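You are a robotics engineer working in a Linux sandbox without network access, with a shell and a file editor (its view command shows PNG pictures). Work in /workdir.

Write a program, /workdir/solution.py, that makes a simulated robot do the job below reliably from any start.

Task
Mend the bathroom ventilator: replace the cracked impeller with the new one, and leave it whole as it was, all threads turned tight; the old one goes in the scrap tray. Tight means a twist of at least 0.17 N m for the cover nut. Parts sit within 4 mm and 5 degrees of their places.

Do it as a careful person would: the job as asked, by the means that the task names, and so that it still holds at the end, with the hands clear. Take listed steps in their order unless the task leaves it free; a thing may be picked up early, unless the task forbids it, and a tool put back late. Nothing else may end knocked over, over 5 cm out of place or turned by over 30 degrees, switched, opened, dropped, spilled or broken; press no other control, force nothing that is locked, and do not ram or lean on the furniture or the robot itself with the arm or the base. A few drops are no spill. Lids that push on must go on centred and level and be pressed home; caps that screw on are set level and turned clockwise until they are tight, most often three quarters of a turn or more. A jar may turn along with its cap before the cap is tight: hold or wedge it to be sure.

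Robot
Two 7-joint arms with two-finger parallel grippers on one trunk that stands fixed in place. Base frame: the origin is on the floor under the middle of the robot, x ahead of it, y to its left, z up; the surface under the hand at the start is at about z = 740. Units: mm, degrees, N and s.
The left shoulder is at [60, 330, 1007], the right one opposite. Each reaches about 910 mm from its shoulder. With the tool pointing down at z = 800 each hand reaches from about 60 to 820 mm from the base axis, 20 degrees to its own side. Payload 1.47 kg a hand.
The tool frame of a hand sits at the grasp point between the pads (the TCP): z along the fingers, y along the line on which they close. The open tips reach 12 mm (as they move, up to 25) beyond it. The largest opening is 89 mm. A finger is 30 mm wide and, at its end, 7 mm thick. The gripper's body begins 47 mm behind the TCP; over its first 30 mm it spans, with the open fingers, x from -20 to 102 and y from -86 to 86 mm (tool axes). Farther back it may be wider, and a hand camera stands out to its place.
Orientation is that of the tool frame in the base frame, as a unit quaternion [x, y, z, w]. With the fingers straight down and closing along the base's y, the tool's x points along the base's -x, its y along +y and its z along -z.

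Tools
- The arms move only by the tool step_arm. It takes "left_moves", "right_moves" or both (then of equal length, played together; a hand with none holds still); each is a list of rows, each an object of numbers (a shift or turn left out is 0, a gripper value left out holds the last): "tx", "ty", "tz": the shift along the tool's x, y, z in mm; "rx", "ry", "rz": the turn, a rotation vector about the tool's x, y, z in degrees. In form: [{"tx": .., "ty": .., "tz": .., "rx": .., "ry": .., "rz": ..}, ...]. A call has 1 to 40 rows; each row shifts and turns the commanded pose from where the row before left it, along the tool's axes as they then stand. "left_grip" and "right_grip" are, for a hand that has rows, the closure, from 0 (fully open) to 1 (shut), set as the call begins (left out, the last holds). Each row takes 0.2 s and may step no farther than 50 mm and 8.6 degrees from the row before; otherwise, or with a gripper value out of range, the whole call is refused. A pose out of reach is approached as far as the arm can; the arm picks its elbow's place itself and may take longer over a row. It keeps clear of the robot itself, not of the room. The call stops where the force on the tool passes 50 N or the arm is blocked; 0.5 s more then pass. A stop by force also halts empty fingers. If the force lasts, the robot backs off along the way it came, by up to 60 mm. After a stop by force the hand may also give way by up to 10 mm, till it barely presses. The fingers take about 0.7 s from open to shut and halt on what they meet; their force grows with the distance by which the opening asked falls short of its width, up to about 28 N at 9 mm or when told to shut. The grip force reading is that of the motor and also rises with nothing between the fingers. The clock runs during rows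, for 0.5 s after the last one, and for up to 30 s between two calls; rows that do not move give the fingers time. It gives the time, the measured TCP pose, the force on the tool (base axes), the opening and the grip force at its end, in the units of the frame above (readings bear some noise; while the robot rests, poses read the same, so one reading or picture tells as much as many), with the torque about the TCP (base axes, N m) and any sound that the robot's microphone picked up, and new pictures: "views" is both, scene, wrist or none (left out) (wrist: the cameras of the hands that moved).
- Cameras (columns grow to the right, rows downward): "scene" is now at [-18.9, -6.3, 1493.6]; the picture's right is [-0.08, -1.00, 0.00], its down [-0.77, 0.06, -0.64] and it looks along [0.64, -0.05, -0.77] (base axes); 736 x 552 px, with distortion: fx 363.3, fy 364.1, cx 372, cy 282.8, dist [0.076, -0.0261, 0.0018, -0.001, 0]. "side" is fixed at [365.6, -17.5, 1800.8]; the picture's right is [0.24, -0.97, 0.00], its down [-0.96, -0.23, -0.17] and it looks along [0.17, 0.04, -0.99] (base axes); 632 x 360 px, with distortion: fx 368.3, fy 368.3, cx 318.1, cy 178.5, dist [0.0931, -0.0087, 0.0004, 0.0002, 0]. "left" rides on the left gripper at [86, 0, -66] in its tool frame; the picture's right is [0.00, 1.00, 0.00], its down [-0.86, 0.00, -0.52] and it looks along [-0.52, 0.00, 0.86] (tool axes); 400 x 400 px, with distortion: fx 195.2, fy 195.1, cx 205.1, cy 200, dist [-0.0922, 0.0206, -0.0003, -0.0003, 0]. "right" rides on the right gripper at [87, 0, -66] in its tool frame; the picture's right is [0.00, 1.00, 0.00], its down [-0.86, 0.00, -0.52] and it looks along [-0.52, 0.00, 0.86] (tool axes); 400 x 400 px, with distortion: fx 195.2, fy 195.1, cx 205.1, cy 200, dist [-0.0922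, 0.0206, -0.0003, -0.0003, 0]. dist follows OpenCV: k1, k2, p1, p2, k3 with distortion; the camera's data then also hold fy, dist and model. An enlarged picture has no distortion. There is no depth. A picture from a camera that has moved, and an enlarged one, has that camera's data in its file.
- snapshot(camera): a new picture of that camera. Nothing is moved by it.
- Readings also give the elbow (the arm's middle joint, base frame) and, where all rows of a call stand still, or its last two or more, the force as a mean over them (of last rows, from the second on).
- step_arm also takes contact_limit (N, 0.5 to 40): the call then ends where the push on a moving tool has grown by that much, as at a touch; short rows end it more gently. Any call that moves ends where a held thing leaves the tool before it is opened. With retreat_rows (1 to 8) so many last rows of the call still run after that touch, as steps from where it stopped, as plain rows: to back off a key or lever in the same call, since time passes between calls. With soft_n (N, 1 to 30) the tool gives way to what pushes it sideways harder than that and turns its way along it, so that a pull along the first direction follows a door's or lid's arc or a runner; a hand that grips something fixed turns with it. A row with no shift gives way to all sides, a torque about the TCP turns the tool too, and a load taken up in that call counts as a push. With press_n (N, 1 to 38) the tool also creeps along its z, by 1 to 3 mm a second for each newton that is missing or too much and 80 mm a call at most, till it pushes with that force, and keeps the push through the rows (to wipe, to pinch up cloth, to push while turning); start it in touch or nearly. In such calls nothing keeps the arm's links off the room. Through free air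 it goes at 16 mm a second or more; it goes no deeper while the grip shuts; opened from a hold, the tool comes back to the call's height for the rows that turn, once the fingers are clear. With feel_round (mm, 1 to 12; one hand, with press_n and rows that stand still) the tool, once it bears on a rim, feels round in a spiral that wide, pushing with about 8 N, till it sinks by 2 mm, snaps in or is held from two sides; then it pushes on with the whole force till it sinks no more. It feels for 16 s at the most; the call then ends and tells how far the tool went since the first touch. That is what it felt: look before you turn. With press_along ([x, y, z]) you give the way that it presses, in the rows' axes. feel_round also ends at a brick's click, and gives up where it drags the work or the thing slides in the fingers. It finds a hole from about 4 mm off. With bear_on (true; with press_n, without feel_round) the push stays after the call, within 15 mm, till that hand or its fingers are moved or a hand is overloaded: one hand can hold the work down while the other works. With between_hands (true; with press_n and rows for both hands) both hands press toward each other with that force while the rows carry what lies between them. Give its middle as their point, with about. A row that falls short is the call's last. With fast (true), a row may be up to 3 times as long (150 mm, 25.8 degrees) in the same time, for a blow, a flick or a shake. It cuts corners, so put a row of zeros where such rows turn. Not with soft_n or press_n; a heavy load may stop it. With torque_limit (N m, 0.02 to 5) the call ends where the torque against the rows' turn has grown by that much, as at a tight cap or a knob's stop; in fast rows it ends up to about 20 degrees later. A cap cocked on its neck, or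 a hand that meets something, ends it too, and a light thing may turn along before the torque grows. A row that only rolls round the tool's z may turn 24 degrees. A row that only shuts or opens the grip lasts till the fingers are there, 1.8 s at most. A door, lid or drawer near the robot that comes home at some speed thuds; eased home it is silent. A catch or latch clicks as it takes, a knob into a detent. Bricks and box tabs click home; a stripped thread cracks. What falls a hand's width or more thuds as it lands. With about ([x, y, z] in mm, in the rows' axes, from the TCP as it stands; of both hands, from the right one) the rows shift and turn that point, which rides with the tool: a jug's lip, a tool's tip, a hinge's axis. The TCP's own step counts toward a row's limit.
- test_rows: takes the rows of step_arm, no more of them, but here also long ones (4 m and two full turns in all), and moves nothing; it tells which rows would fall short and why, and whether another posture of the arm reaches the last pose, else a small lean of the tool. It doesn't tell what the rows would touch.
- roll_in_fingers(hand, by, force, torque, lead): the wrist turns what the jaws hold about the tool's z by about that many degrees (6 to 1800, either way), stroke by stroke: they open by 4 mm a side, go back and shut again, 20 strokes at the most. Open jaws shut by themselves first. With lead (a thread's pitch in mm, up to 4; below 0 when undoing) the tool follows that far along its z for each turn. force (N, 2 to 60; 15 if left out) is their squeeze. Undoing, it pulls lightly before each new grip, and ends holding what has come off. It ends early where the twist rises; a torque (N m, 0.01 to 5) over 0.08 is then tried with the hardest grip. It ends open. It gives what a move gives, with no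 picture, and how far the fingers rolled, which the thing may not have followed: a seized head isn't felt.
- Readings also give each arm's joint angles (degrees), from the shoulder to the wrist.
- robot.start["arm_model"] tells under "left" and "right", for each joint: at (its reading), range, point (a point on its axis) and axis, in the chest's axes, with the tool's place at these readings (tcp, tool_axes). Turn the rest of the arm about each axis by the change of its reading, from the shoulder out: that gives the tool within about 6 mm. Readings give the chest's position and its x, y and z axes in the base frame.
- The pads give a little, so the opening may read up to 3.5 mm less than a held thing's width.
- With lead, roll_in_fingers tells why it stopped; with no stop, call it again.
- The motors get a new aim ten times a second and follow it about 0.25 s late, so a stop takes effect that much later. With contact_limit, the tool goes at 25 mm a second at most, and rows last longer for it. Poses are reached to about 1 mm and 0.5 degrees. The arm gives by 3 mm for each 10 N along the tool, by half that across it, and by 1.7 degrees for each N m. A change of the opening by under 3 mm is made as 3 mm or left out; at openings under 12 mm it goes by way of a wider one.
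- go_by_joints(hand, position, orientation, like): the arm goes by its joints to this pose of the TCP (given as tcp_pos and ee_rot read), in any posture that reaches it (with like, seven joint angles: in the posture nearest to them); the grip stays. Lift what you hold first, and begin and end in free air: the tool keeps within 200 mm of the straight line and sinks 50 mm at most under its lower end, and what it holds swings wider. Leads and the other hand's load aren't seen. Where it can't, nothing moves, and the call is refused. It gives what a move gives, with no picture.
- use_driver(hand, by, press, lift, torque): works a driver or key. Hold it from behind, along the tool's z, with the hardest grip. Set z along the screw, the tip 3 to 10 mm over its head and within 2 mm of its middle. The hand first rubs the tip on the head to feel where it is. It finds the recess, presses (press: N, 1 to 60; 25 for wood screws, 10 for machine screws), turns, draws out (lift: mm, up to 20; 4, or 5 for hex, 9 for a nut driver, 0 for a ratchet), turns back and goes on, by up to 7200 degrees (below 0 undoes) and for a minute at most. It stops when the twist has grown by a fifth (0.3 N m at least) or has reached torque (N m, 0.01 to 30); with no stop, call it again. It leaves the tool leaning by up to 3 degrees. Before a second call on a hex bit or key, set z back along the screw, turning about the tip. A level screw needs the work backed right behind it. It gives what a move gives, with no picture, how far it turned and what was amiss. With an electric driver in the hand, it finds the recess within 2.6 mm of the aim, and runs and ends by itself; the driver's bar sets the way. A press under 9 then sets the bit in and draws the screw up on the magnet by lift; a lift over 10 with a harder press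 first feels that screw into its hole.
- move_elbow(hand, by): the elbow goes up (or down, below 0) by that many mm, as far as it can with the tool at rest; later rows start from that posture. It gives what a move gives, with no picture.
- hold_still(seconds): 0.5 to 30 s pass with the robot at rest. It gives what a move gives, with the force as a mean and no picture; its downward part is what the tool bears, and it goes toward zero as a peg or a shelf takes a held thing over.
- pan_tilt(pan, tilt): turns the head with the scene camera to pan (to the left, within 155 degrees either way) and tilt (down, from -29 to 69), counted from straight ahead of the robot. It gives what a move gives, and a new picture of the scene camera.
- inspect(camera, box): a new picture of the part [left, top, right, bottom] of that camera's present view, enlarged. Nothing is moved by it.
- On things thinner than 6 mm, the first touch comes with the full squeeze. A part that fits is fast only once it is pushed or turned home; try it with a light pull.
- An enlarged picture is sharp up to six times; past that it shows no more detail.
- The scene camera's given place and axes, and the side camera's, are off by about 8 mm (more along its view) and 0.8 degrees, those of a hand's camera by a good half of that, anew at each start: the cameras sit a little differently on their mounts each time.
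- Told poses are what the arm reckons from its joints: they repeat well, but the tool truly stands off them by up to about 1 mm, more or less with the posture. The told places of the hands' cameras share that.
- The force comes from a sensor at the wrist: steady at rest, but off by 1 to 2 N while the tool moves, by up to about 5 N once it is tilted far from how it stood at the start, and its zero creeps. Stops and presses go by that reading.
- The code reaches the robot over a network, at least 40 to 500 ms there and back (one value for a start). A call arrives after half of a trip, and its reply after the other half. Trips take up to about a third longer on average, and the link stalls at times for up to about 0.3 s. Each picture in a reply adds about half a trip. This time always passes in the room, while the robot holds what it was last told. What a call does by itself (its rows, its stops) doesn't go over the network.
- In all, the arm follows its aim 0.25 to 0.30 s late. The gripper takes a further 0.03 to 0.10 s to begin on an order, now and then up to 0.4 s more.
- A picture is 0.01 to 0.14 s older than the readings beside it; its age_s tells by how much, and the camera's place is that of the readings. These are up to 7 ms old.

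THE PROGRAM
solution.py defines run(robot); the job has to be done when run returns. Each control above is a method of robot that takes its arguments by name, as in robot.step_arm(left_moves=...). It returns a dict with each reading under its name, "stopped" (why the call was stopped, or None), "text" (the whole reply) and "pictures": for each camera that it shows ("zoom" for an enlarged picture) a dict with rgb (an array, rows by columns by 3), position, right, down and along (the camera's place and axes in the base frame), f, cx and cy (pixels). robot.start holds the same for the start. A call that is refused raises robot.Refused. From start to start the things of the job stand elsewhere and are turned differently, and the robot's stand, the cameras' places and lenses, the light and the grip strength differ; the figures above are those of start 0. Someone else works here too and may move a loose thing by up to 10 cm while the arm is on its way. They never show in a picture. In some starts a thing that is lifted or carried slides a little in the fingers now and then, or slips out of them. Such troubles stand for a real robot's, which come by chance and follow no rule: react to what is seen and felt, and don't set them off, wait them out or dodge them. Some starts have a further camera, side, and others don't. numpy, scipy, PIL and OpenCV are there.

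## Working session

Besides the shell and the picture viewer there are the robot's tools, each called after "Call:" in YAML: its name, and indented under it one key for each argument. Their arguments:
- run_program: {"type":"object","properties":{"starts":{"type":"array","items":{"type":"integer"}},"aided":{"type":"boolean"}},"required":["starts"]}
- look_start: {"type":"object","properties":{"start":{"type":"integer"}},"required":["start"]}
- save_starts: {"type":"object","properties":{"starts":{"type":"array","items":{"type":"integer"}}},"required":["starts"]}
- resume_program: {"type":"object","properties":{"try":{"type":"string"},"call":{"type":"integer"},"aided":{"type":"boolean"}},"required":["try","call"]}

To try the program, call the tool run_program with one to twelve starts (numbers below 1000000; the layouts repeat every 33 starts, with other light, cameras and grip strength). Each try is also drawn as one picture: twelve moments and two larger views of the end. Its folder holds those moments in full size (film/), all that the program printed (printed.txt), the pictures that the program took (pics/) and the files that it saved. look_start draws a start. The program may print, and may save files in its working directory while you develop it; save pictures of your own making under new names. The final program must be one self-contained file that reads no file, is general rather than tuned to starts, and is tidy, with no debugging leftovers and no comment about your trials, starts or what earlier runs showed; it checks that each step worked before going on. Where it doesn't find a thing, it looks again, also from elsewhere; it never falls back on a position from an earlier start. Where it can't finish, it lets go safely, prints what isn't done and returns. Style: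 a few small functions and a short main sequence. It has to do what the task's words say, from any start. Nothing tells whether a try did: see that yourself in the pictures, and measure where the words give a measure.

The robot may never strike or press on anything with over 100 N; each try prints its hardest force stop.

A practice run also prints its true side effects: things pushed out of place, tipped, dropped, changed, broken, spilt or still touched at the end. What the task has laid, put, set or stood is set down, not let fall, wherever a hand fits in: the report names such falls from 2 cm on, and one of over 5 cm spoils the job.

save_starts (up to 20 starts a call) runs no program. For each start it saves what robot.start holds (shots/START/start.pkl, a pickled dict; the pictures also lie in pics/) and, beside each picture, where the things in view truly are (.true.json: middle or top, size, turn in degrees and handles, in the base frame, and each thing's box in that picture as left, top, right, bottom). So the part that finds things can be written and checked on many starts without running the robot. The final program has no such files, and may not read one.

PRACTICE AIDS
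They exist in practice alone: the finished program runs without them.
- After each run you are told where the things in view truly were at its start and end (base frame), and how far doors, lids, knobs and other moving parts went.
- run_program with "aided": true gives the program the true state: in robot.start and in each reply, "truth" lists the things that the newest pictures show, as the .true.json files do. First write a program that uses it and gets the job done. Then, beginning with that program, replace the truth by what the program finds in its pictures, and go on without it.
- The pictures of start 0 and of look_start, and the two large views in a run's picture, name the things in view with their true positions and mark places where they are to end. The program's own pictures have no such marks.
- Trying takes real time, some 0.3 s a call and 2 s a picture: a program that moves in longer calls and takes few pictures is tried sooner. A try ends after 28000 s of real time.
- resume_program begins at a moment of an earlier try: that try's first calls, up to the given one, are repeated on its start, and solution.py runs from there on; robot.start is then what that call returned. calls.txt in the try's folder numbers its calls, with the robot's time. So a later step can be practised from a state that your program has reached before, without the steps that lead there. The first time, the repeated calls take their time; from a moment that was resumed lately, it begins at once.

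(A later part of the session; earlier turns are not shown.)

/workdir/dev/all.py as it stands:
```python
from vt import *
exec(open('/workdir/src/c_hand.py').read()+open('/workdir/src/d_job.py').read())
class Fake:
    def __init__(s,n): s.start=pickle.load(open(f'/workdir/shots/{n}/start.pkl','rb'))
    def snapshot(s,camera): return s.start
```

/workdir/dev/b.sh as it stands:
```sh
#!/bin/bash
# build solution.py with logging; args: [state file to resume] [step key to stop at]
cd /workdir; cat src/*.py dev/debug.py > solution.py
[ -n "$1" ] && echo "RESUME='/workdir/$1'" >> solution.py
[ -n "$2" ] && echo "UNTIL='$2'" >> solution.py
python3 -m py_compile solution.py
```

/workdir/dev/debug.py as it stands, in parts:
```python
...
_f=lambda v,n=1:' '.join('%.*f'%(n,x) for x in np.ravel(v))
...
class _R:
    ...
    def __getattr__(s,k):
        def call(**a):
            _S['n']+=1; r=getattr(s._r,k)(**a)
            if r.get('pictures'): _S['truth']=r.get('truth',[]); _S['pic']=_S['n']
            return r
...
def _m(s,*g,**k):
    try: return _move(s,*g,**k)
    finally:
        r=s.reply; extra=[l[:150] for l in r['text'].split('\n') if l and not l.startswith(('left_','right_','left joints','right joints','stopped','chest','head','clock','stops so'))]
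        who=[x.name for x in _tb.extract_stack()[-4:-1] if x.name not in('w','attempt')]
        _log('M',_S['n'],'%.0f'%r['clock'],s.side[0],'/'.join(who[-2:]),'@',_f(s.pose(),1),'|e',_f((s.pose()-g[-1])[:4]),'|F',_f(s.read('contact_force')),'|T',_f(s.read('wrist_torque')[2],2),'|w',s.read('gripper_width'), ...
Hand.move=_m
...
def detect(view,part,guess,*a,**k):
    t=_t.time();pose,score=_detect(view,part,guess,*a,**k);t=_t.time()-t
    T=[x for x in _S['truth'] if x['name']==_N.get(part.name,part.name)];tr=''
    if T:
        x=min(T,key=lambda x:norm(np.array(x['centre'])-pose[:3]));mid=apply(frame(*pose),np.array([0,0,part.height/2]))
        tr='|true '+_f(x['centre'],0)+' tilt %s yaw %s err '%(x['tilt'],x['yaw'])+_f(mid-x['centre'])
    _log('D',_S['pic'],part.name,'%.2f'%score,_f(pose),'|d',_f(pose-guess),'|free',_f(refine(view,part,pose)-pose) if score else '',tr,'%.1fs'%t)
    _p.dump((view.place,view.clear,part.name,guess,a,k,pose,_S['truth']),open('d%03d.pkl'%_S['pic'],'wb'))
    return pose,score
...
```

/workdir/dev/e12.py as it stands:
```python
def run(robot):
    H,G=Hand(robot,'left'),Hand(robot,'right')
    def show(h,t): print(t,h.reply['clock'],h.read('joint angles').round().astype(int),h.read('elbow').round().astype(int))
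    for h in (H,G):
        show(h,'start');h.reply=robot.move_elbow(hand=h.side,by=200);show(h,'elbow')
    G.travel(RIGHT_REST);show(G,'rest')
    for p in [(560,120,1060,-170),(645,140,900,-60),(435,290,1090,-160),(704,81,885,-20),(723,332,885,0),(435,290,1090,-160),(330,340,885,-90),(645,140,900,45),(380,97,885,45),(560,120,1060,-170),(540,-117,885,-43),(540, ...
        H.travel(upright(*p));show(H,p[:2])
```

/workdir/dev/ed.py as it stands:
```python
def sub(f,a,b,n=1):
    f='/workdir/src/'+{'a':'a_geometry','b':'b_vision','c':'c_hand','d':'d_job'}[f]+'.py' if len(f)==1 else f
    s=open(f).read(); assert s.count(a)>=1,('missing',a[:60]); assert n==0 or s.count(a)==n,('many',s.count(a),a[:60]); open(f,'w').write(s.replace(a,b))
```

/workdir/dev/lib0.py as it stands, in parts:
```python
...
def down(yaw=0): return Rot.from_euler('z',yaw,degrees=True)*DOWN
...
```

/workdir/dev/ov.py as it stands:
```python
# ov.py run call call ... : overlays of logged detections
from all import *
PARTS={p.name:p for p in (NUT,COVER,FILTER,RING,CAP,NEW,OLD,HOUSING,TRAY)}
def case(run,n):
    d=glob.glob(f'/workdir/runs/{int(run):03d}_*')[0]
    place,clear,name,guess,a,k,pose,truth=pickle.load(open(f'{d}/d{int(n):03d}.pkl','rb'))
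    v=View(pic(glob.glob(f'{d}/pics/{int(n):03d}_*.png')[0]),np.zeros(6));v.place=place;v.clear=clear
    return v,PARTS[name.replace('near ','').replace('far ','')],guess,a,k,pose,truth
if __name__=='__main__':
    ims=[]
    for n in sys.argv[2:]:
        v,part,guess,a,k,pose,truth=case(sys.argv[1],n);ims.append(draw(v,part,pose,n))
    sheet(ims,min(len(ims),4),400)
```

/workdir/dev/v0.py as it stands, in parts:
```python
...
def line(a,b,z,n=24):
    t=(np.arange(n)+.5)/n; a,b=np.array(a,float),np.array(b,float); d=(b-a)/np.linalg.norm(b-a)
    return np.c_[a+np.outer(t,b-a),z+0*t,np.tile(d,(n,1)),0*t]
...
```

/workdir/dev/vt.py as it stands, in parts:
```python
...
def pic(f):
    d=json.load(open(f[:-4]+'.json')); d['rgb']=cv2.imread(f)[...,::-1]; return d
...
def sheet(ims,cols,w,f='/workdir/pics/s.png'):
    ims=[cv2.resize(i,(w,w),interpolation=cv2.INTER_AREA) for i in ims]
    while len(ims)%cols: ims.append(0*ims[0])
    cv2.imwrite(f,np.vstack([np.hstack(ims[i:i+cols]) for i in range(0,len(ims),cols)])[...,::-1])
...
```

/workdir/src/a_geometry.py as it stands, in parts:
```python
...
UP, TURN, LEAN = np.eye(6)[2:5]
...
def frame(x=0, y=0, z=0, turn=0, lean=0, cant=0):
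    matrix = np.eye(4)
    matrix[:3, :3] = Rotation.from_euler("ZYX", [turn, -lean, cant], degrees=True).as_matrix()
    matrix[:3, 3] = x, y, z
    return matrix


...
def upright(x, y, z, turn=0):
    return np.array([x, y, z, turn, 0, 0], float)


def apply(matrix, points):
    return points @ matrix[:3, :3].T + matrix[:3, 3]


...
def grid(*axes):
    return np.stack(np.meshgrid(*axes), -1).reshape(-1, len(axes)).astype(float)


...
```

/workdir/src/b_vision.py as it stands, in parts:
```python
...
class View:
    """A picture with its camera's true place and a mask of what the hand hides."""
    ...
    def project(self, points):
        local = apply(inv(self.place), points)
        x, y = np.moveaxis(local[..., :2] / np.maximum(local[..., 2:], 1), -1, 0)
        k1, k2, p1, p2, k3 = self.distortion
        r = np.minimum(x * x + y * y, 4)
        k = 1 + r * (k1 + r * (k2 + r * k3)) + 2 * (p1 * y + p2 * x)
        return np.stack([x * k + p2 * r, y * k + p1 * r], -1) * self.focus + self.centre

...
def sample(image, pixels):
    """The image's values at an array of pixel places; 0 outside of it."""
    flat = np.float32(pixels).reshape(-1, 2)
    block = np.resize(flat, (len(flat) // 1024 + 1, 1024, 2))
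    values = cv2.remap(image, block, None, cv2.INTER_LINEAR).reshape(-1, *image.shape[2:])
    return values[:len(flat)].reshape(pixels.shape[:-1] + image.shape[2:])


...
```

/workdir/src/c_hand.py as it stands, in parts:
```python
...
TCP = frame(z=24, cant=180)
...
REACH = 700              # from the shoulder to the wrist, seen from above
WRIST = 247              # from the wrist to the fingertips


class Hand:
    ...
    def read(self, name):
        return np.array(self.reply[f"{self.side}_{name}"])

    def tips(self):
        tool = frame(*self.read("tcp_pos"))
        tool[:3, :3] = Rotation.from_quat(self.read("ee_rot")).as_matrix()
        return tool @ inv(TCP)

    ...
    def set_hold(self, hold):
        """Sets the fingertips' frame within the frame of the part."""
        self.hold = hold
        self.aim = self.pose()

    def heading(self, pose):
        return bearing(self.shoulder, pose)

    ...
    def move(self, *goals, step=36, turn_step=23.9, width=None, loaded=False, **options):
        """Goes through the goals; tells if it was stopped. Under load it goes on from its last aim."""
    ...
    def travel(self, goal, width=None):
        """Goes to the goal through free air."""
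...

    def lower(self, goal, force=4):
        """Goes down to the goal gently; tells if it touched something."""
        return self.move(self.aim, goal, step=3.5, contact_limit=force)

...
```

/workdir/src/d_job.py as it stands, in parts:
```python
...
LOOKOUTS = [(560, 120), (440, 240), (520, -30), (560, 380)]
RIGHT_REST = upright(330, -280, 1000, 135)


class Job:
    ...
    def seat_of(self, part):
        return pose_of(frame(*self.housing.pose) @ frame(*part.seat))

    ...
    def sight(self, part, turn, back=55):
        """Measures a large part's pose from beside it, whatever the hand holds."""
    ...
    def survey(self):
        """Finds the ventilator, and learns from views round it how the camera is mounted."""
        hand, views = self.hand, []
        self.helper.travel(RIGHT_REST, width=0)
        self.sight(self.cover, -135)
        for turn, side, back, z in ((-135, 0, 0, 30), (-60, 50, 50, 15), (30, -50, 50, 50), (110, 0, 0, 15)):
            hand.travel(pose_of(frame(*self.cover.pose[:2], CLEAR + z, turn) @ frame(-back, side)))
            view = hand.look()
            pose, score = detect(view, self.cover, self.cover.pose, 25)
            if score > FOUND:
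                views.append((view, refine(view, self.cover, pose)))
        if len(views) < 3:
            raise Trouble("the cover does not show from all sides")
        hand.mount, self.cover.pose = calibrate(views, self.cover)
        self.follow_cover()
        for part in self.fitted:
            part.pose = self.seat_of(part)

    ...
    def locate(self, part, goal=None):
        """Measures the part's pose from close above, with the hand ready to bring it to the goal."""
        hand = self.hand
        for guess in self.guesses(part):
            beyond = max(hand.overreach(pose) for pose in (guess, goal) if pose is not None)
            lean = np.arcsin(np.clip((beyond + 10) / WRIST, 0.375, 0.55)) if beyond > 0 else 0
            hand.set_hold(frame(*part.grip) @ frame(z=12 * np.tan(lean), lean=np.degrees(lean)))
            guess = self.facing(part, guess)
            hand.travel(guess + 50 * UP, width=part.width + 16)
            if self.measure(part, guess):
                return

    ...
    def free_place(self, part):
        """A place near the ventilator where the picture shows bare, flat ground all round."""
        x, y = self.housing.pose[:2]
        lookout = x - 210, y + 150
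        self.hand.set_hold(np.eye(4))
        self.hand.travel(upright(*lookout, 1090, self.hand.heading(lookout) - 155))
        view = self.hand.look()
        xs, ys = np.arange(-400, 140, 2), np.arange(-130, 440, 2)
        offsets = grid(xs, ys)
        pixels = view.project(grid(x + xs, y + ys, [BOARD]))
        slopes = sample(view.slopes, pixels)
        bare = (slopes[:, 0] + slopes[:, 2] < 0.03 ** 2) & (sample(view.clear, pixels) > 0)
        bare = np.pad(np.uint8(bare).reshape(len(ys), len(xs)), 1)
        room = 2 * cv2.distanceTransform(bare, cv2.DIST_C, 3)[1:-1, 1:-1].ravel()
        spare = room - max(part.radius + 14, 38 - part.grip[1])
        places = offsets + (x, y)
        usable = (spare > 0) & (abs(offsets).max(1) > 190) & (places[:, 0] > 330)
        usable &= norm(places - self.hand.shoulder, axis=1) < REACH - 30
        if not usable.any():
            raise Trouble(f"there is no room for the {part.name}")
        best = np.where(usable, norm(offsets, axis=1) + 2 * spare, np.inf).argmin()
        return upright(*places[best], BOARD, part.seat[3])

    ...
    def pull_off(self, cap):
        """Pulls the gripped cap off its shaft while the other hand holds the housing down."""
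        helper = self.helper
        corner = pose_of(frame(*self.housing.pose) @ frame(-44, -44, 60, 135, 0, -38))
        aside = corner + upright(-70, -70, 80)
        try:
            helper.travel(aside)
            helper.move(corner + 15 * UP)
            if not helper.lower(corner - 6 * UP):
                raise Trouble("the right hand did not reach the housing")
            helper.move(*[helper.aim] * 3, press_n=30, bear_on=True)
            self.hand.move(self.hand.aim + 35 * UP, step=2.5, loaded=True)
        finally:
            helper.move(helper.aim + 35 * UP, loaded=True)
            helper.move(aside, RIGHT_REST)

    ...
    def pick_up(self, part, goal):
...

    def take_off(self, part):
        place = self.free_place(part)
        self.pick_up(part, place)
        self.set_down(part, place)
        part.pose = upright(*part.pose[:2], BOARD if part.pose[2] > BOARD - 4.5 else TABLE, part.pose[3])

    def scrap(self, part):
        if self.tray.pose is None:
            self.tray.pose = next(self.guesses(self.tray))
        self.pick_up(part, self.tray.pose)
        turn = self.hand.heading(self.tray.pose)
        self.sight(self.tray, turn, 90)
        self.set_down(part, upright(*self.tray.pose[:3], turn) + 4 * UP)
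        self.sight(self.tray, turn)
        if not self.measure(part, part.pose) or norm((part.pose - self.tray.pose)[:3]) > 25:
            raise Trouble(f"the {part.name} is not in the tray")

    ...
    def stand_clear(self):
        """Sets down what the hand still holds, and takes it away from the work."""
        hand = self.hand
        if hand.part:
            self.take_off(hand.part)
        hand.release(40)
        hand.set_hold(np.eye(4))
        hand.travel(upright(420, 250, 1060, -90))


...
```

Call:
run_program:
  starts: [14]
  aided: true

```text
start 14: the program ran to its end; ended at 44 s after 15 calls; force stops 0; side effects: none; picture: runs/016_start14/film.png
truly, at the start (base frame, mm): new impeller middle [477.0, 88.0, 762.0], turned 172.0 degrees; inlet ring middle [645.0, 140.0, 814.0], turned -90.0 degrees; dust filter middle [645.0, 140.0, 829.0], turned -90.0 degrees; louvred cover middle [645.0, 140.0, 836.0], turned -90.0 degrees; cover nut middle [586.0, 199.0, 855.0], turned -90.0 degrees; cover nut middle [704.0, 81.0, 855.0], turned -90.0 degrees; scrap top [538.0, -115.0, 753.0], turned 95.0 degrees; letter box lock of flat 5 middle [412.0, -460.0, 1115.0], turned to 0.0 degrees (shut 0.0, open 90.0); letter box door of flat 6 middle [242.0, -446.0, 1132.0], turned to 0.0 degrees (shut 0.0, open 88.0); letter flap of flat 6 middle [242.0, -446.0, 1165.0], turned to -0.0 degrees (shut 0.0, open 80.0); letter flap of flat 8 middle [242.0, -446.0, 1040.0], turned to -0.0 degrees (shut 0.0, open 80.0); letter box door of flat 5 middle [512.0, -446.0, 1132.0], turned to 0.0 degrees (shut 0.0, open 88.0); letter box lock of flat 7 middle [412.0, -460.0, 990.0], turned to 0.0 degrees (shut 0.0, open 90.0); letter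 flap of flat 5 middle [512.0, -446.0, 1165.0], turned to -0.0 degrees (shut 0.0, open 80.0); letter box door of flat 8 middle [242.0, -446.0, 1007.0], turned to 0.0 degrees (shut 0.0, open 88.0); letter flap of flat 7 middle [512.0, -446.0, 1040.0], turned to -0.0 degrees (shut 0.0, open 80.0)
truly, at the end (base frame, mm): new impeller middle [477.0, 88.0, 762.0], turned 172.0 degrees; inlet ring middle [645.0, 140.0, 814.0], turned -90.0 degrees; dust filter middle [645.0, 140.0, 829.0], turned -90.0 degrees; louvred cover middle [645.0, 140.0, 836.0], turned -90.0 degrees; cover nut middle [586.0, 199.0, 855.0], turned -90.0 degrees; cover nut middle [704.0, 81.0, 855.0], turned -90.0 degrees; scrap top [538.0, -115.0, 753.0], turned 95.0 degrees; scrap tray middle [538.0, -115.0, 762.0], turned 95.0 degrees; letter box door of flat 8 middle [242.0, -446.0, 1007.0], turned to 0.0 degrees (shut 0.0, open 88.0); letter flap of flat 8 middle [242.0, -446.0, 1040.0], turned to -0.0 degrees (shut 0.0, open 80.0); letter box lock of flat 7 middle [412.0, -460.0, 990.0], turned to 0.0 degrees (shut 0.0, open 90.0); letter box door of flat 6 middle [242.0, -446.0, 1132.0], turned to 0.0 degrees (shut 0.0, open 88.0); letter box lock of flat 5 middle [412.0, -460.0, 1115.0], turned to 0.0 degrees (shut 0.0, open 90.0); letter flap of flat 6 middle [242.0, -446.0, 1165.0], turned to -0.0 degrees (shut 0.0, open 80.0); letter box door of flat 7 middle [512.0, -446.0, 1007.0], turned to 0.0 degrees (shut 0.0, open 88.0); letter flap of flat 7 middle [512.0, -446.0, 1040.0], turned to -0.0 degrees (shut 0.0, open 80.0)
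truly, parts that move: letter box lock of flat 5 turns from 0 (shut) to 90 (open) degrees: 0 at the start, 0 to 0 on the way, 0 at the end; letter box door of flat 6 turns from 0 (shut) to 88 (open) degrees: 0 at the start, 0 to 0 on the way, 0 at the end; letter flap of flat 6 turns from 0 (shut) to 80 (open) degrees: -0 at the start, -0 to -0 on the way, -0 at the end; letter flap of flat 8 turns from 0 (shut) to 80 (open) degrees: -0 at the start, -0 to -0 on the way, -0 at the end; letter box door of flat 5 turns from 0 (shut) to 88 (open) degrees: 0 at the start, 0 to 0 on the way, 0 at the end; letter box lock of flat 7 turns from 0 (shut) to 90 (open) degrees: 0 at the start, 0 to 0 on the way, 0 at the end; letter flap of flat 5 turns from 0 (shut) to 80 (open) degrees: -0 at the start, -0 to -0 on the way, -0 at the end; letter box door of flat 8 turns from 0 (shut) to 88 (open) degrees: 0 at the start, 0 to 0 on the way, 0 at the end
start 0.0 [  81  -52  -42  122  -32  100 -134] [  61  538 1220]
elbow 1.5 [  42  -35  -22  124  -13   88 -156] [ -21  430 1275]
start 0.0 [  23  -22    7  115    2   86 -150] [   2 -348 1298]
elbow 2.5 [  23  -22    7  115    2   86 -150] [   2 -348 1298]
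rest 4.4 [  10  -41    1  142    0   79 -125] [ -90 -355 1263]
(560, 120) 6.5 [  44   15  -25   80    6   86 -151] [ 163  263 1278]
(645, 140) 9.9 [ 46  36 -39  82  23  70 -56] [ 226  206 1220]
(435, 290) 13.0 [  54  -25  -36  112  -15   89 -140] [  34  419 1290]
(704, 81) 17.2 [ 36  57 -37  47  30  83 -10] [ 295  196 1130]
(723, 332) 19.3 [ 24  50 -45  64  34  78 -16] [ 302  260 1165]
(435, 290) 23.8 [  51  -24  -34  111  -13   89 -141] [  33  409 1293]
(330, 340) 26.3 [ 24 -42 -25 159 -19  61 -76] [ -76  416 1258]
(645, 140) 30.4 [ 29  32 -15  82   8  68  58] [ 238  246 1230]
(380, 97) 32.8 [ 43 -10  -7 138  -1  52  82] [  64  334 1305]
(560, 120) 38.7 [  37   14  -18   81    4   86 -150] [ 165  270 1279]
(540, -117) 42.4 [ 60  44 -28  67  20  73 -10] [ 199  137 1186]
(540, -117) 43.8 [ 60  47 -26  74  21  63 -11] [ 204  127 1171]
```

```bash
cd /workdir/dev && python3 - <<'E'
from ed import *
sub('c','''    def lower(self, goal''','''    def square_up(self):
        """Goes home and brings the elbow over the line from the shoulder to the hand."""
        self.travel(HOME)
        like = [-self.heading(HOME), -20, 0, 120, 0, 85, HOME[3] - self.heading(HOME)]
        self.reply = self.robot.go_by_joints(hand=self.side, position=self.read("tcp_pos").tolist(),
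                                             orientation=self.read("ee_rot").tolist(), like=like)

    def lower(self, goal''')
sub('c','''WRIST = 247              # from the wrist to the fingertips
''','''WRIST = 247              # from the wrist to the fingertips
HOME, RIGHT_HOME = upright(420, 220, 1050, -160), upright(330, -280, 1000, 135)
''')
sub('d','RIGHT_REST = upright(330, -280, 1000, 135)\n','');sub('d','RIGHT_REST','RIGHT_HOME',0)
sub('d','''        self.sight(self.cover, -135)''','''        hand.square_up()
        self.sight(self.cover, -135)''')
sub('d','''        self.hand.set_hold(np.eye(4))
        self.hand.travel(upright(*lookout, 1090''','''        self.hand.travel(upright(*lookout, 1090''')
sub('d','''            helper.move(*[helper.aim] * 3, press_n=30, bear_on=True)''','''            down = (helper.tips() @ TCP)[:3, :3].T @ (-0.19, -0.19, -0.96)
            helper.move(*[helper.aim] * 4, press_n=30, press_along=down.tolist(), bear_on=True)''')
sub('d','helper.move(helper.aim + 35 * UP, loaded=True)','helper.move(helper.aim + 50 * UP, step=12, loaded=True)')
sub('d','''    def take_off(self, part):
''','''    def get_ready(self):
        if not self.hand.part:
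            self.hand.set_hold(np.eye(4))
            if abs(self.hand.read("joint angles")[2]) > 55:
                self.hand.square_up()

    def take_off(self, part):
        self.get_ready()
''')
sub('d','''    def scrap(self, part):
''','''    def scrap(self, part):
        self.get_ready()
''')
sub('d','''        hand = self.hand
        self.pick_up(part, self.seat_of(part))''','''        hand = self.hand
        self.get_ready()
        self.pick_up(part, self.seat_of(part))''')
sub('d','hand.travel(upright(420, 250, 1060, -90))','hand.travel(HOME)')
D='/workdir/dev/debug.py'
sub(D,"_S['pic']=_S['n']","_S['pic']=_S['n']; _S['k']=_S.get('k',-1)+1")
sub(D,"pose,_S['truth'])","pose,_S['truth'],_S['k'])")
sub(D,"s.read('gripper_width'),","s.read('gripper_width'),'|q',_f(s.read('joint angles')[:3],0),")
sub(D,"_p.dump((view.place,view.clear,","_p.dump((view.place,cv2.imencode('.png',view.clear)[1],")
O='/workdir/dev/ov.py'
sub(O,"pose,truth=pickle","pose,truth,idx=pickle")
sub(O,"glob.glob(f'{d}/pics/{int(n):03d}_*.png')[0]","sorted([f for f in glob.glob(f'{d}/pics/*.png') if '/000_' not in f],key=lambda f:int(f.split('/')[-1].split('_')[0]))[idx]")
sub(O,"v.clear=clear","v.clear=cv2.imdecode(clear,0)")
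E
./b.sh; cat > t6.py <<'E'
from all import *
v=View(pic('/workdir/runs/015_start14/pics/238_left.png'),[0.12,-2.09,1.11,0.37,0.05,-0.25])
ims=[]
for z in (775,753):
    g=np.arange(-80,80.01,.2);P=grid(g,g,[0]);im=np.uint8(sample(v.rgb,v.project(apply(frame(538,-115,z,5),P))).reshape(801,801,3))
    for r in (55,60,62,65):
        for s in(-1,1):
            cv2.line(im,(400+s*r*5,390),(400+s*r*5,410),(0,255,255));cv2.line(im,(390,400+s*r*5),(410,400+s*r*5),(0,255,255))
    ims.append(im)
print(apply(inv(frame(538,-115,749,5)),v.place[:3,3]))
sheet(ims,2,700)
E
python3 t6.py
```

```text
[ -4.28  -0.86 254.07]
```

View /workdir/pics/s.png

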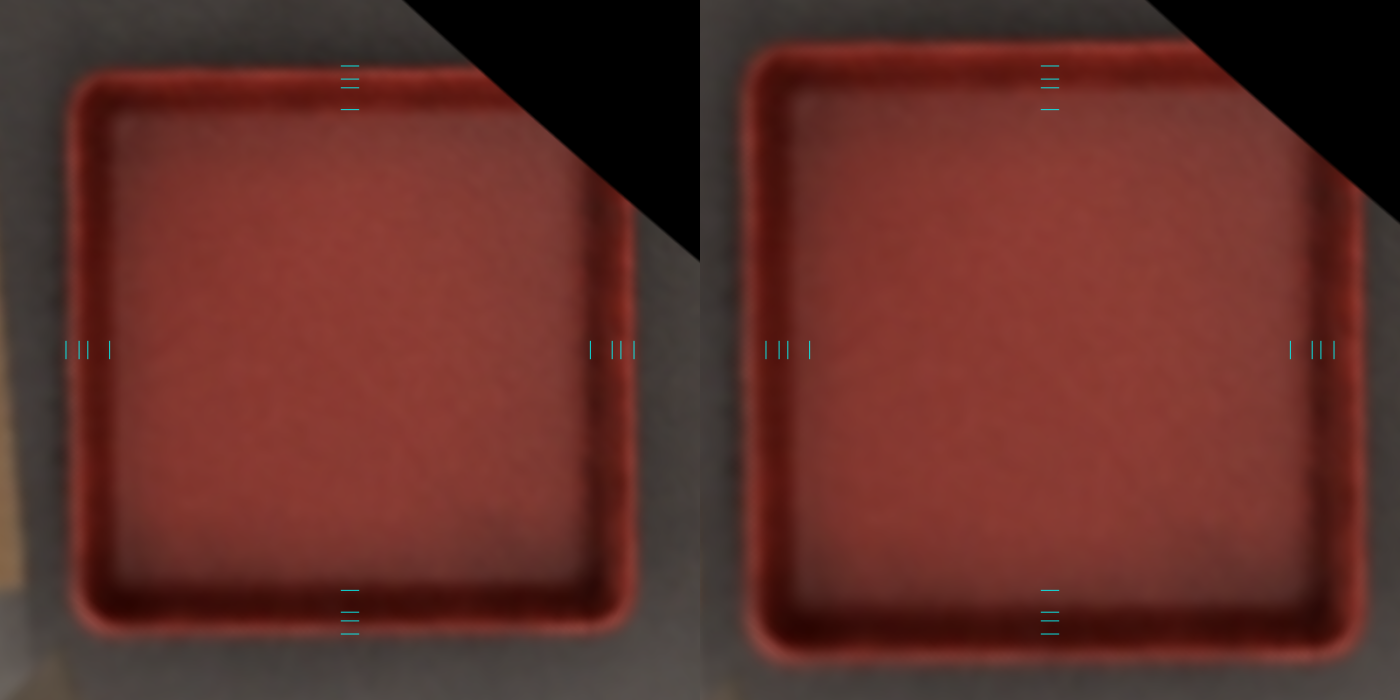

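```bash
cd /workdir && ls
```

```text
__pycache__
dev
pics
runs
shots
solution.py
src
start0
```

```bash
cd /workdir && cat src/a_geometry.py src/b_vision.py
```

```text
"""Replaces the cracked impeller of a bathroom ventilator.

The left hand does the work and finds each part by fitting its outline to pictures
of the hand's camera. The right hand holds the housing down while the cap is pulled.
A pose is [x, y, z, turn, lean, cant] in mm and degrees: of a part's foot, or of the
fingertips, with x towards the hand's camera and z up the fingers.
"""
from dataclasses import dataclass, replace

import cv2
import numpy as np
from numpy.linalg import inv, norm
from scipy.optimize import least_squares
from scipy.spatial.transform import Rotation

UP, TURN, LEAN = np.eye(6)[2:5]
TABLE, BOARD = 740, 749


class Trouble(Exception):
    """A step did not work."""


# ---------------------------------------------------------------- geometry

def wrap(angle, period=360):
    return (angle + period / 2) % period - period / 2


def frame(x=0, y=0, z=0, turn=0, lean=0, cant=0):
    matrix = np.eye(4)
    matrix[:3, :3] = Rotation.from_euler("ZYX", [turn, -lean, cant], degrees=True).as_matrix()
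    matrix[:3, 3] = x, y, z
    return matrix


def pose_of(matrix):
    turn, pitch, cant = Rotation.from_matrix(matrix[:3, :3]).as_euler("ZYX", degrees=True)
    return np.array([*matrix[:3, 3], turn, -pitch, cant])


def upright(x, y, z, turn=0):
    return np.array([x, y, z, turn, 0, 0], float)


def apply(matrix, points):
    return points @ matrix[:3, :3].T + matrix[:3, 3]


def bearing(start, end):
    return np.degrees(np.arctan2(end[1] - start[1], end[0] - start[0]))


def grid(*axes):
    return np.stack(np.meshgrid(*axes), -1).reshape(-1, len(axes)).astype(float)


# ---------------------------------------------------------------- parts

NEAR, FAR = 1, -1


def circle(radius, z, half=0, count=40):
    """Edge points: place, direction, and the half (as seen from the camera) that shows."""
    angle = np.arange(count) * 2 * np.pi / count
    cos, sin, one = np.cos(angle), np.sin(angle), np.ones(count)
    return np.c_[radius * cos, radius * sin, z * one, -sin, cos, 0 * one, half * one]


def lines(xs, ys, z, direction):
    points = grid(xs, ys, [z])
    return np.c_[points, np.tile([*direction, 0, 0], (len(points), 1))]


def square(half, z):
    along = np.linspace(8 - half, half - 8, 22)
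    return np.r_[lines(along, [-half, half], z, (1, 0)), lines([-half, half], along, z, (0, 1))]


@dataclass(eq=False)
class Part:
    name: str
    radius: float
    height: float
    edges: np.ndarray
    face: np.ndarray          # points that show the part's colour
    colour: tuple             # hue, its spread, least and most saturation, least and most value
    width: float = 0          # between the fingers
    grip: tuple = (0, 0, 0)   # where the fingertips go
    seat: tuple = (0, 0, 0)   # its pose in the housing
    proud: float = 2          # how far above its seat it may stand when merely set on
    period: int = 0           # the turn after which it looks the same; 0 if it is round
    pose: np.ndarray = None


BRASS, RED = (44, 16, 0.3, 1, 0.1, 1), (2, 14, 0.3, 1, 0.06, 1)
GREEN, BLUE = (135, 40, 0.2, 1, 0.08, 1), (216, 18, 0.2, 1, 0.08, 1)
WHITE, GREY, BLACK = (0, 180, 0, 0.27, 0.4, 1), (0, 180, 0, 0.35, 0.1, 1), (0, 180, 0, 0.4, 0, 0.5)

NUT = Part("cover nut", 12.5, 16,
           np.r_[circle(12.25, 16, count=61), circle(3.2, 16, count=20), circle(12.25, 4, NEAR)],
           circle(8, 16), BRASS, 24.5, (0, 0, 2.5), proud=8.5)
COVER = Part("cover", 75, 54,
             np.r_[square(75, 38), circle(17, 38, NEAR),
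                   lines(range(-40, 41, 8), [-53.2, -21.8, 21.8, 53.2], 38, (1, 0)),
                   lines([-46, 46], np.linspace(-50, 50, 9), 38, (0, 1))],
             square(62, 38), WHITE, 34, (0, 0, 40), (0, 0, 60, -90), period=180)
FILTER = Part("dust filter", 51, 20,
              np.r_[circle(50.8, 6.5, FAR), circle(45.1, 6.5), circle(10, 20, FAR),
                    circle(10, 6.5, NEAR)],
              circle(48, 6.5), GREEN, 20, (0, 0, 8.5), (0, 0, 70, -90))
RING = Part("inlet ring", 56, 18,
            np.r_[circle(56, 18), circle(52, 18, FAR), circle(41, 14), circle(41, 0, FAR),
                  circle(56, 0, NEAR)],
            circle(46, 14), BLACK, 17.5, (0, -47.2, 6), (0, 0, 56, -90))
CAP = Part("spinner cap", 11, 17.5, np.r_[circle(8.2, 17.5), circle(11, 14), circle(11, 0, NEAR)],
           circle(5, 17.5), RED, 22, (0, 0, 3), (0, 0, 48, 45), proud=5)
NEW = Part("new impeller", 45, 26, np.r_[circle(15, 26, count=60), circle(3.4, 26, count=20)],
           np.r_[circle(10, 26), circle(28, 7)], BLUE, 30, (0, 0, 15), (0, 0, 22, 45))
OLD = replace(NEW, name="cracked impeller", colour=GREY)
HOUSING = Part("housing", 75, 60, square(75, 60), square(66, 60), WHITE, period=90)
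TRAY = Part("scrap tray", 65, 26, square(65, 26), square(58, 26), RED, period=90)


# ---------------------------------------------------------------- vision

class View:
    """A picture with its camera's true place and a mask of what the hand hides."""

    def __init__(self, picture, mount, hidden=()):
        self.told = np.eye(4)
        self.told[:3] = np.transpose([picture[k] for k in ("right", "down", "along", "position")])
        self.place = self.told @ frame(*mount)
        self.focus, self.centre = picture["f"], np.array([picture["cx"], picture["cy"]])
        self.distortion = picture.get("dist", np.zeros(5))
        self.rgb = cv2.GaussianBlur(np.float32(picture["rgb"]), (0, 0), 0.8)
        self.hsv = cv2.cvtColor(self.rgb / 255, cv2.COLOR_RGB2HSV)
        dy, dx = np.gradient(np.log(self.rgb + 25), axis=(0, 1))
        self.slopes = np.dstack([(a * b).mean(2) for a, b in ((dx, dx), (dx, dy), (dy, dy))])
        self.clear = np.ones(self.rgb.shape[:2], np.uint8)
        for corners in hidden:
            cv2.fillConvexPoly(self.clear, cv2.convexHull(np.int32(self.project(corners))), 0)

    def project(self, points):
        local = apply(inv(self.place), points)
        x, y = np.moveaxis(local[..., :2] / np.maximum(local[..., 2:], 1), -1, 0)
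        k1, k2, p1, p2, k3 = self.distortion
        r = np.minimum(x * x + y * y, 4)
        k = 1 + r * (k1 + r * (k2 + r * k3)) + 2 * (p1 * y + p2 * x)
        return np.stack([x * k + p2 * r, y * k + p1 * r], -1) * self.focus + self.centre

    def pixel_size(self, pose):
        return apply(inv(self.place), pose[:3])[2] / self.focus

    def outline(self, part, pose):
        """The part's edge points that face the camera, with their normals in the picture."""
        eye = apply(inv(frame(*pose)), self.place[:3, 3])
        points, along, half = part.edges[:, :3], part.edges[:, 3:6], part.edges[:, 6]
        shows = half * ((eye - points) * points)[:, :2].sum(1) >= 0
        here, ahead = (self.project(apply(frame(*pose), p[shows])) for p in (points, points + along))
        normals = (ahead - here)[:, ::-1] * [1, -1]
        return points[shows], normals / (norm(normals, axis=1, keepdims=True) + 1e-9)


def sample(image, pixels):
    """The image's values at an array of pixel places; 0 outside of it."""
    flat = np.float32(pixels).reshape(-1, 2)
    block = np.resize(flat, (len(flat) // 1024 + 1, 1024, 2))
    values = cv2.remap(image, block, None, cv2.INTER_LINEAR).reshape(-1, *image.shape[2:])
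    return values[:len(flat)].reshape(pixels.shape[:-1] + image.shape[2:])


def mean_where_clear(view, pixels, values):
    clear = sample(view.clear, pixels)
    return (values * clear).sum(-1) / np.maximum(clear.sum(-1), 0.45 * clear.shape[-1])


def colour_match(view, part, pose, shifts):
    """For each shift of the pose, the share of the part's face that has its colour."""
    pixels = view.project(apply(frame(*pose), part.face[::3, :3]) + shifts[:, None])
    hue, saturation, value = np.moveaxis(sample(view.hsv, pixels.round()), -1, 0)
    wanted, spread, pale, deep, dark, bright = part.colour
    return mean_where_clear(view, pixels, (abs(wrap(hue - wanted)) <= spread)
                            & (pale <= saturation) & (saturation <= deep)
                            & (dark <= value) & (value <= bright + 0.01))


def edge_match(view, part, pose, shifts):
    """For each shift of the pose, how well edges run along the outline: 0 by chance, 1 at best."""
    points, normals = view.outline(part, pose)
    pixels = view.project(apply(frame(*pose), points) + shifts[:, None])
    xx, xy, yy = np.moveaxis(sample(view.slopes, pixels), -1, 0)
    nx, ny = normals.T
    along = ((xx - yy) * (nx * nx - ny * ny) + 4 * xy * nx * ny) / (xx + yy + 0.018 ** 2)
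    return mean_where_clear(view, pixels, along)


def match(view, part, pose):
    here = np.zeros((1, 3))
    colour = colour_match(view, part, pose, here)[0]
    return edge_match(view, part, pose, here)[0] * min(colour / 0.6, 1)


def edge_misfit(view, part, pose, reach):
    """Finds the edges within reach (pixels) of the outline; gives pose -> their distances from it."""
    points, normals = view.outline(part, pose)
    steps = np.linspace(-reach, reach, 41)
    across = view.project(apply(frame(*pose), points))[:, None] + normals[:, None] * steps[:, None]
    half = 0.75 * normals[:, None]
    contrast = norm(sample(view.rgb, across + half) - sample(view.rgb, across - half), axis=2)
    best = contrast.argmax(1)
    peak = np.maximum(contrast - 0.8 * contrast.max(1, keepdims=True), 1e-6)
    peak *= abs(steps - steps[best, None]) < 1.5
    found = (across * peak[..., None]).sum(1) / peak.sum(1, keepdims=True)
    good = (best % 40 > 0) & (contrast.max(1) > 5)
    good &= sample(view.clear, across + half).all(1) & sample(view.clear, across - half).all(1)
    points, found, normals = points[good], found[good], normals[good]
    return lambda trial: ((view.project(apply(frame(*trial), points)) - found) * normals).sum(1)


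def refine(view, part, pose, level=False):
    """Fits the pose to the edges; if level, its height and tilt are kept."""
    slack = np.array([30, 30, 5, 30 if part.period else 0.01, 8, 8], float)
    if level:
        slack[[2, 4, 5]] = 0.001
    start = pose
    for reach in (5, 4, 3, 2):
        misfit = edge_misfit(view, part, pose, reach)
        pose = start + least_squares(lambda d: np.r_[misfit(start + d), d / slack], pose - start,
                                     loss="cauchy", f_scale=reach / 5).x
    return pose


def detect(view, part, guess, span=12, swing=6):
    """The part's best pose within span (mm) and swing (degrees) of the guess, and its match."""
    extent = part.edges[:, 0].max()
    step = min(2.5 * max(view.pixel_size(guess), 0.1), extent / 5, 4)
    offsets = np.arange(-span, span + step, step)
    shifts = grid(offsets, offsets, [0])
    colour = colour_match(view, part, guess, shifts)
    shifts, colour = shifts[colour > 0.5], colour[colour > 0.5]
    if not len(shifts):
        return guess, 0
    turns = np.arange(-swing, swing, np.degrees(step / extent)) if part.period else [0]
    scores = np.array([edge_match(view, part, guess + turn * TURN, shifts) for turn in turns]) * colour
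    turn, shift = np.unravel_index(scores.argmax(), scores.shape)
    level = refine(view, part, guess + upright(*shifts[shift], turns[turn]), level=True)
    free = refine(view, part, refine(view, part, level))
    change = abs(free - level)
    plainly_off = (change[2] > 2.5 or change[4:].max() > 50 / extent) and change[2] < 25
    pose = free if plainly_off and match(view, part, free) > match(view, part, level) else level
    return pose, match(view, part, pose)


def calibrate(views, cover):
    """How the camera sits on its mount, and the cover's pose, from several views of the cover."""
    level = views[0][1]
    misfits = [edge_misfit(view, cover, pose, 2) for view, pose in views]

    def residuals(unknown):
        for view, _ in views:
            view.place = view.told @ frame(*unknown[:6])
        pose = upright(unknown[6], unknown[7], BOARD + cover.seat[2], unknown[8])
        return np.concatenate([misfit(pose) for misfit in misfits] + [unknown[3:6]])

    fit = least_squares(residuals, np.r_[np.zeros(6), level[[0, 1, 3]]], loss="soft_l1", f_scale=0.3)
    if np.median(abs(fit.fun)) > 0.7:
        raise Trouble("the views of the cover do not agree")
    return fit.x[:6], upright(*fit.x[6:8], BOARD + cover.seat[2], fit.x[8])
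```

```bash
cd /workdir && cat src/c_hand.py
```

```text
# ---------------------------------------------------------------- hands

TCP = frame(z=24, cant=180)
FULL_WIDTH = 88.8
CLEAR = BOARD + 135      # carrying height, over the studs
REACH = 700              # from the shoulder to the wrist, seen from above
WRIST = 247              # from the wrist to the fingertips
HOME, RIGHT_HOME = upright(420, 220, 1050, -160), upright(330, -280, 1000, 135)


class Hand:
    """One arm. Its poses are those of the part that it holds or is about to grasp."""

    def __init__(self, robot, side):
        self.robot, self.side, self.reply = robot, side, robot.start
        self.sign = 1 if side == "left" else -1
        self.shoulder = np.array([60, 330 * self.sign])
        self.mount = np.zeros(6)
        self.part = None
        self.heard = ""
        self.set_hold(np.eye(4))

    def read(self, name):
        return np.array(self.reply[f"{self.side}_{name}"])

    def tips(self):
        tool = frame(*self.read("tcp_pos"))
        tool[:3, :3] = Rotation.from_quat(self.read("ee_rot")).as_matrix()
        return tool @ inv(TCP)

    def pose(self):
        pose = pose_of(self.tips() @ inv(self.hold))
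        wrist = self.heading(pose) + self.sign * self.read("joint angles")[6]
        pose[3] = wrist + wrap(pose[3] - wrist)
        return pose

    def set_hold(self, hold):
        """Sets the fingertips' frame within the frame of the part."""
        self.hold = hold
        self.aim = self.pose()

    def heading(self, pose):
        return bearing(self.shoulder, pose)

    def overreach(self, pose):
        return norm(pose[:2] - self.shoulder) - REACH

    def rows(self, start, goal, step, turn_step):
        """The rows of step_arm that lead straight from one pose to another."""
        change = goal - start
        on_axis = np.allclose((frame(0, 0, 0, *start[3:]) @ self.hold)[:2, 2:], 0)
        if not (on_axis and np.allclose(change[[0, 1, 4, 5]], 0)):
            turn_step = min(turn_step, 8.5)
        count = int(max(norm(change[:3]) / step, abs(change[3:]).sum() / turn_step)) + 1
        tools = [frame(*pose) @ self.hold @ TCP for pose in np.linspace(start, goal, count + 1)]
        for before, after in zip(tools, tools[1:]):
            row = inv(before) @ after
            values = np.r_[row[:3, 3], Rotation.from_matrix(row[:3, :3]).as_rotvec(degrees=True)]
            yield dict(zip(("tx", "ty", "tz", "rx", "ry", "rz"), values.round(5).tolist()))

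    def move(self, *goals, step=36, turn_step=23.9, width=None, loaded=False, **options):
        """Goes through the goals; tells if it was stopped. Under load it goes on from its last aim."""
        if width is not None:
            options[f"{self.side}_grip"] = 1 - width / FULL_WIDTH
        path = [self.aim if loaded else self.pose(), *goals]
        rows = [row for a, b in zip(path, goals) for row in self.rows(a, b, step, turn_step)]
        for first in range(0, len(rows), 40):
            self.reply = self.robot.step_arm(**{f"{self.side}_moves": rows[first:first + 40]}, **options)
            self.heard += "".join(line for line in self.reply["text"].splitlines() if "heard" in line)
            if self.reply["stopped"]:
                break
        self.aim = self.pose() if self.reply["stopped"] else goals[-1]
        if self.part and not self.grips(self.part):
            part, self.part = self.part, None
            part.pose = upright(*self.aim[:2], BOARD, self.aim[3])
            raise Trouble(f"the {part.name} slipped out of the fingers")
        return bool(self.reply["stopped"])

    def grips(self, part):
        return abs(self.read("gripper_width") - part.width) < 5

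    def travel(self, goal, width=None):
        """Goes to the goal through free air."""
        goal, heading = np.array(goal), self.heading(goal)
        goal[3] = heading + wrap(goal[3] - heading)
        path = [goal]
        if norm((goal - self.aim)[[0, 1, 3, 4]]) > 15:
            path = [p + (CLEAR - p[2]) * UP for p in (self.aim, goal) if p[2] < CLEAR - 2] + path
        self.move(*path, width=width)
        if abs(self.pose() - goal).max() > 3 and not self.reply["stopped"]:
            self.move(goal)
        if abs(self.pose() - goal).max() > 4:
            raise Trouble(f"the {self.side} hand did not get to {goal[:3].round()}")

    def square_up(self):
        """Goes home and brings the elbow over the line from the shoulder to the hand."""
        self.travel(HOME)
        like = [-self.heading(HOME), -20, 0, 120, 0, 85, HOME[3] - self.heading(HOME)]
        self.reply = self.robot.go_by_joints(hand=self.side, position=self.read("tcp_pos").tolist(),
                                             orientation=self.read("ee_rot").tolist(), like=like)

    def lower(self, goal, force=4):
        """Goes down to the goal gently; tells if it touched something."""
        return self.move(self.aim, goal, step=3.5, contact_limit=force)

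    def release(self, rise):
        width, self.part = min(self.read("gripper_width") + 16, FULL_WIDTH), None
        self.move(self.aim, width=float(width), loaded=True)
        self.move(self.aim + 8 * UP, self.aim + rise * UP, loaded=True)

    def hidden(self, rear=-16):
        """Corners of the fingers (from x = rear on), their links and the palm."""
        half = self.read("gripper_width") / 2
        tip = 12.5 * ((half - 7) / 37.5) ** 2
        finger = np.r_[grid([rear, 17], [half, half + 11], [tip - 2]),
                       grid([rear, 18], [half, half + 18], [tip + 45])]
        link = np.r_[finger[-4:], grid([rear, 15], [half, half + 35], [70])]
        shapes = [finger, link, finger * [1, -1, 1], link * [1, -1, 1], grid([-20, 41], [-55, 55], [76])]
        return [apply(self.tips(), shape) for shape in shapes]

    def look(self, ignore=()):
        picture = self.robot.snapshot(camera=self.side)["pictures"][self.side]
        held = [hull(self.part, self.pose())] if self.part else []
        return View(picture, self.mount, [*self.hidden(), *held, *ignore])

    def look_closely(self, part, pose):
        """An enlarged view of the part's expected place."""
        camera = View(self.robot.start["pictures"][self.side], self.mount)
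        camera.place = self.tips() @ inv(Hand(self.robot, self.side).tips()) @ camera.place
        half = min((1.2 * part.edges[:, 0].max() + 25) / camera.pixel_size(pose), 200)
        middle = np.clip(camera.project(pose[:3] + [0, 0, part.height]), half, 400 - half)
        box = np.r_[middle - half, middle + half].round().astype(int).tolist()
        picture = self.robot.inspect(camera=self.side, box=box)["pictures"]["zoom"]
        return View(picture, self.mount, self.hidden(rear=6))


def hull(part, pose):
    outline = square if part.period else circle
    size = part.radius + 2
    return apply(frame(*pose), np.r_[outline(size, 0), outline(size, part.face[0, 2])][:, :3])
```

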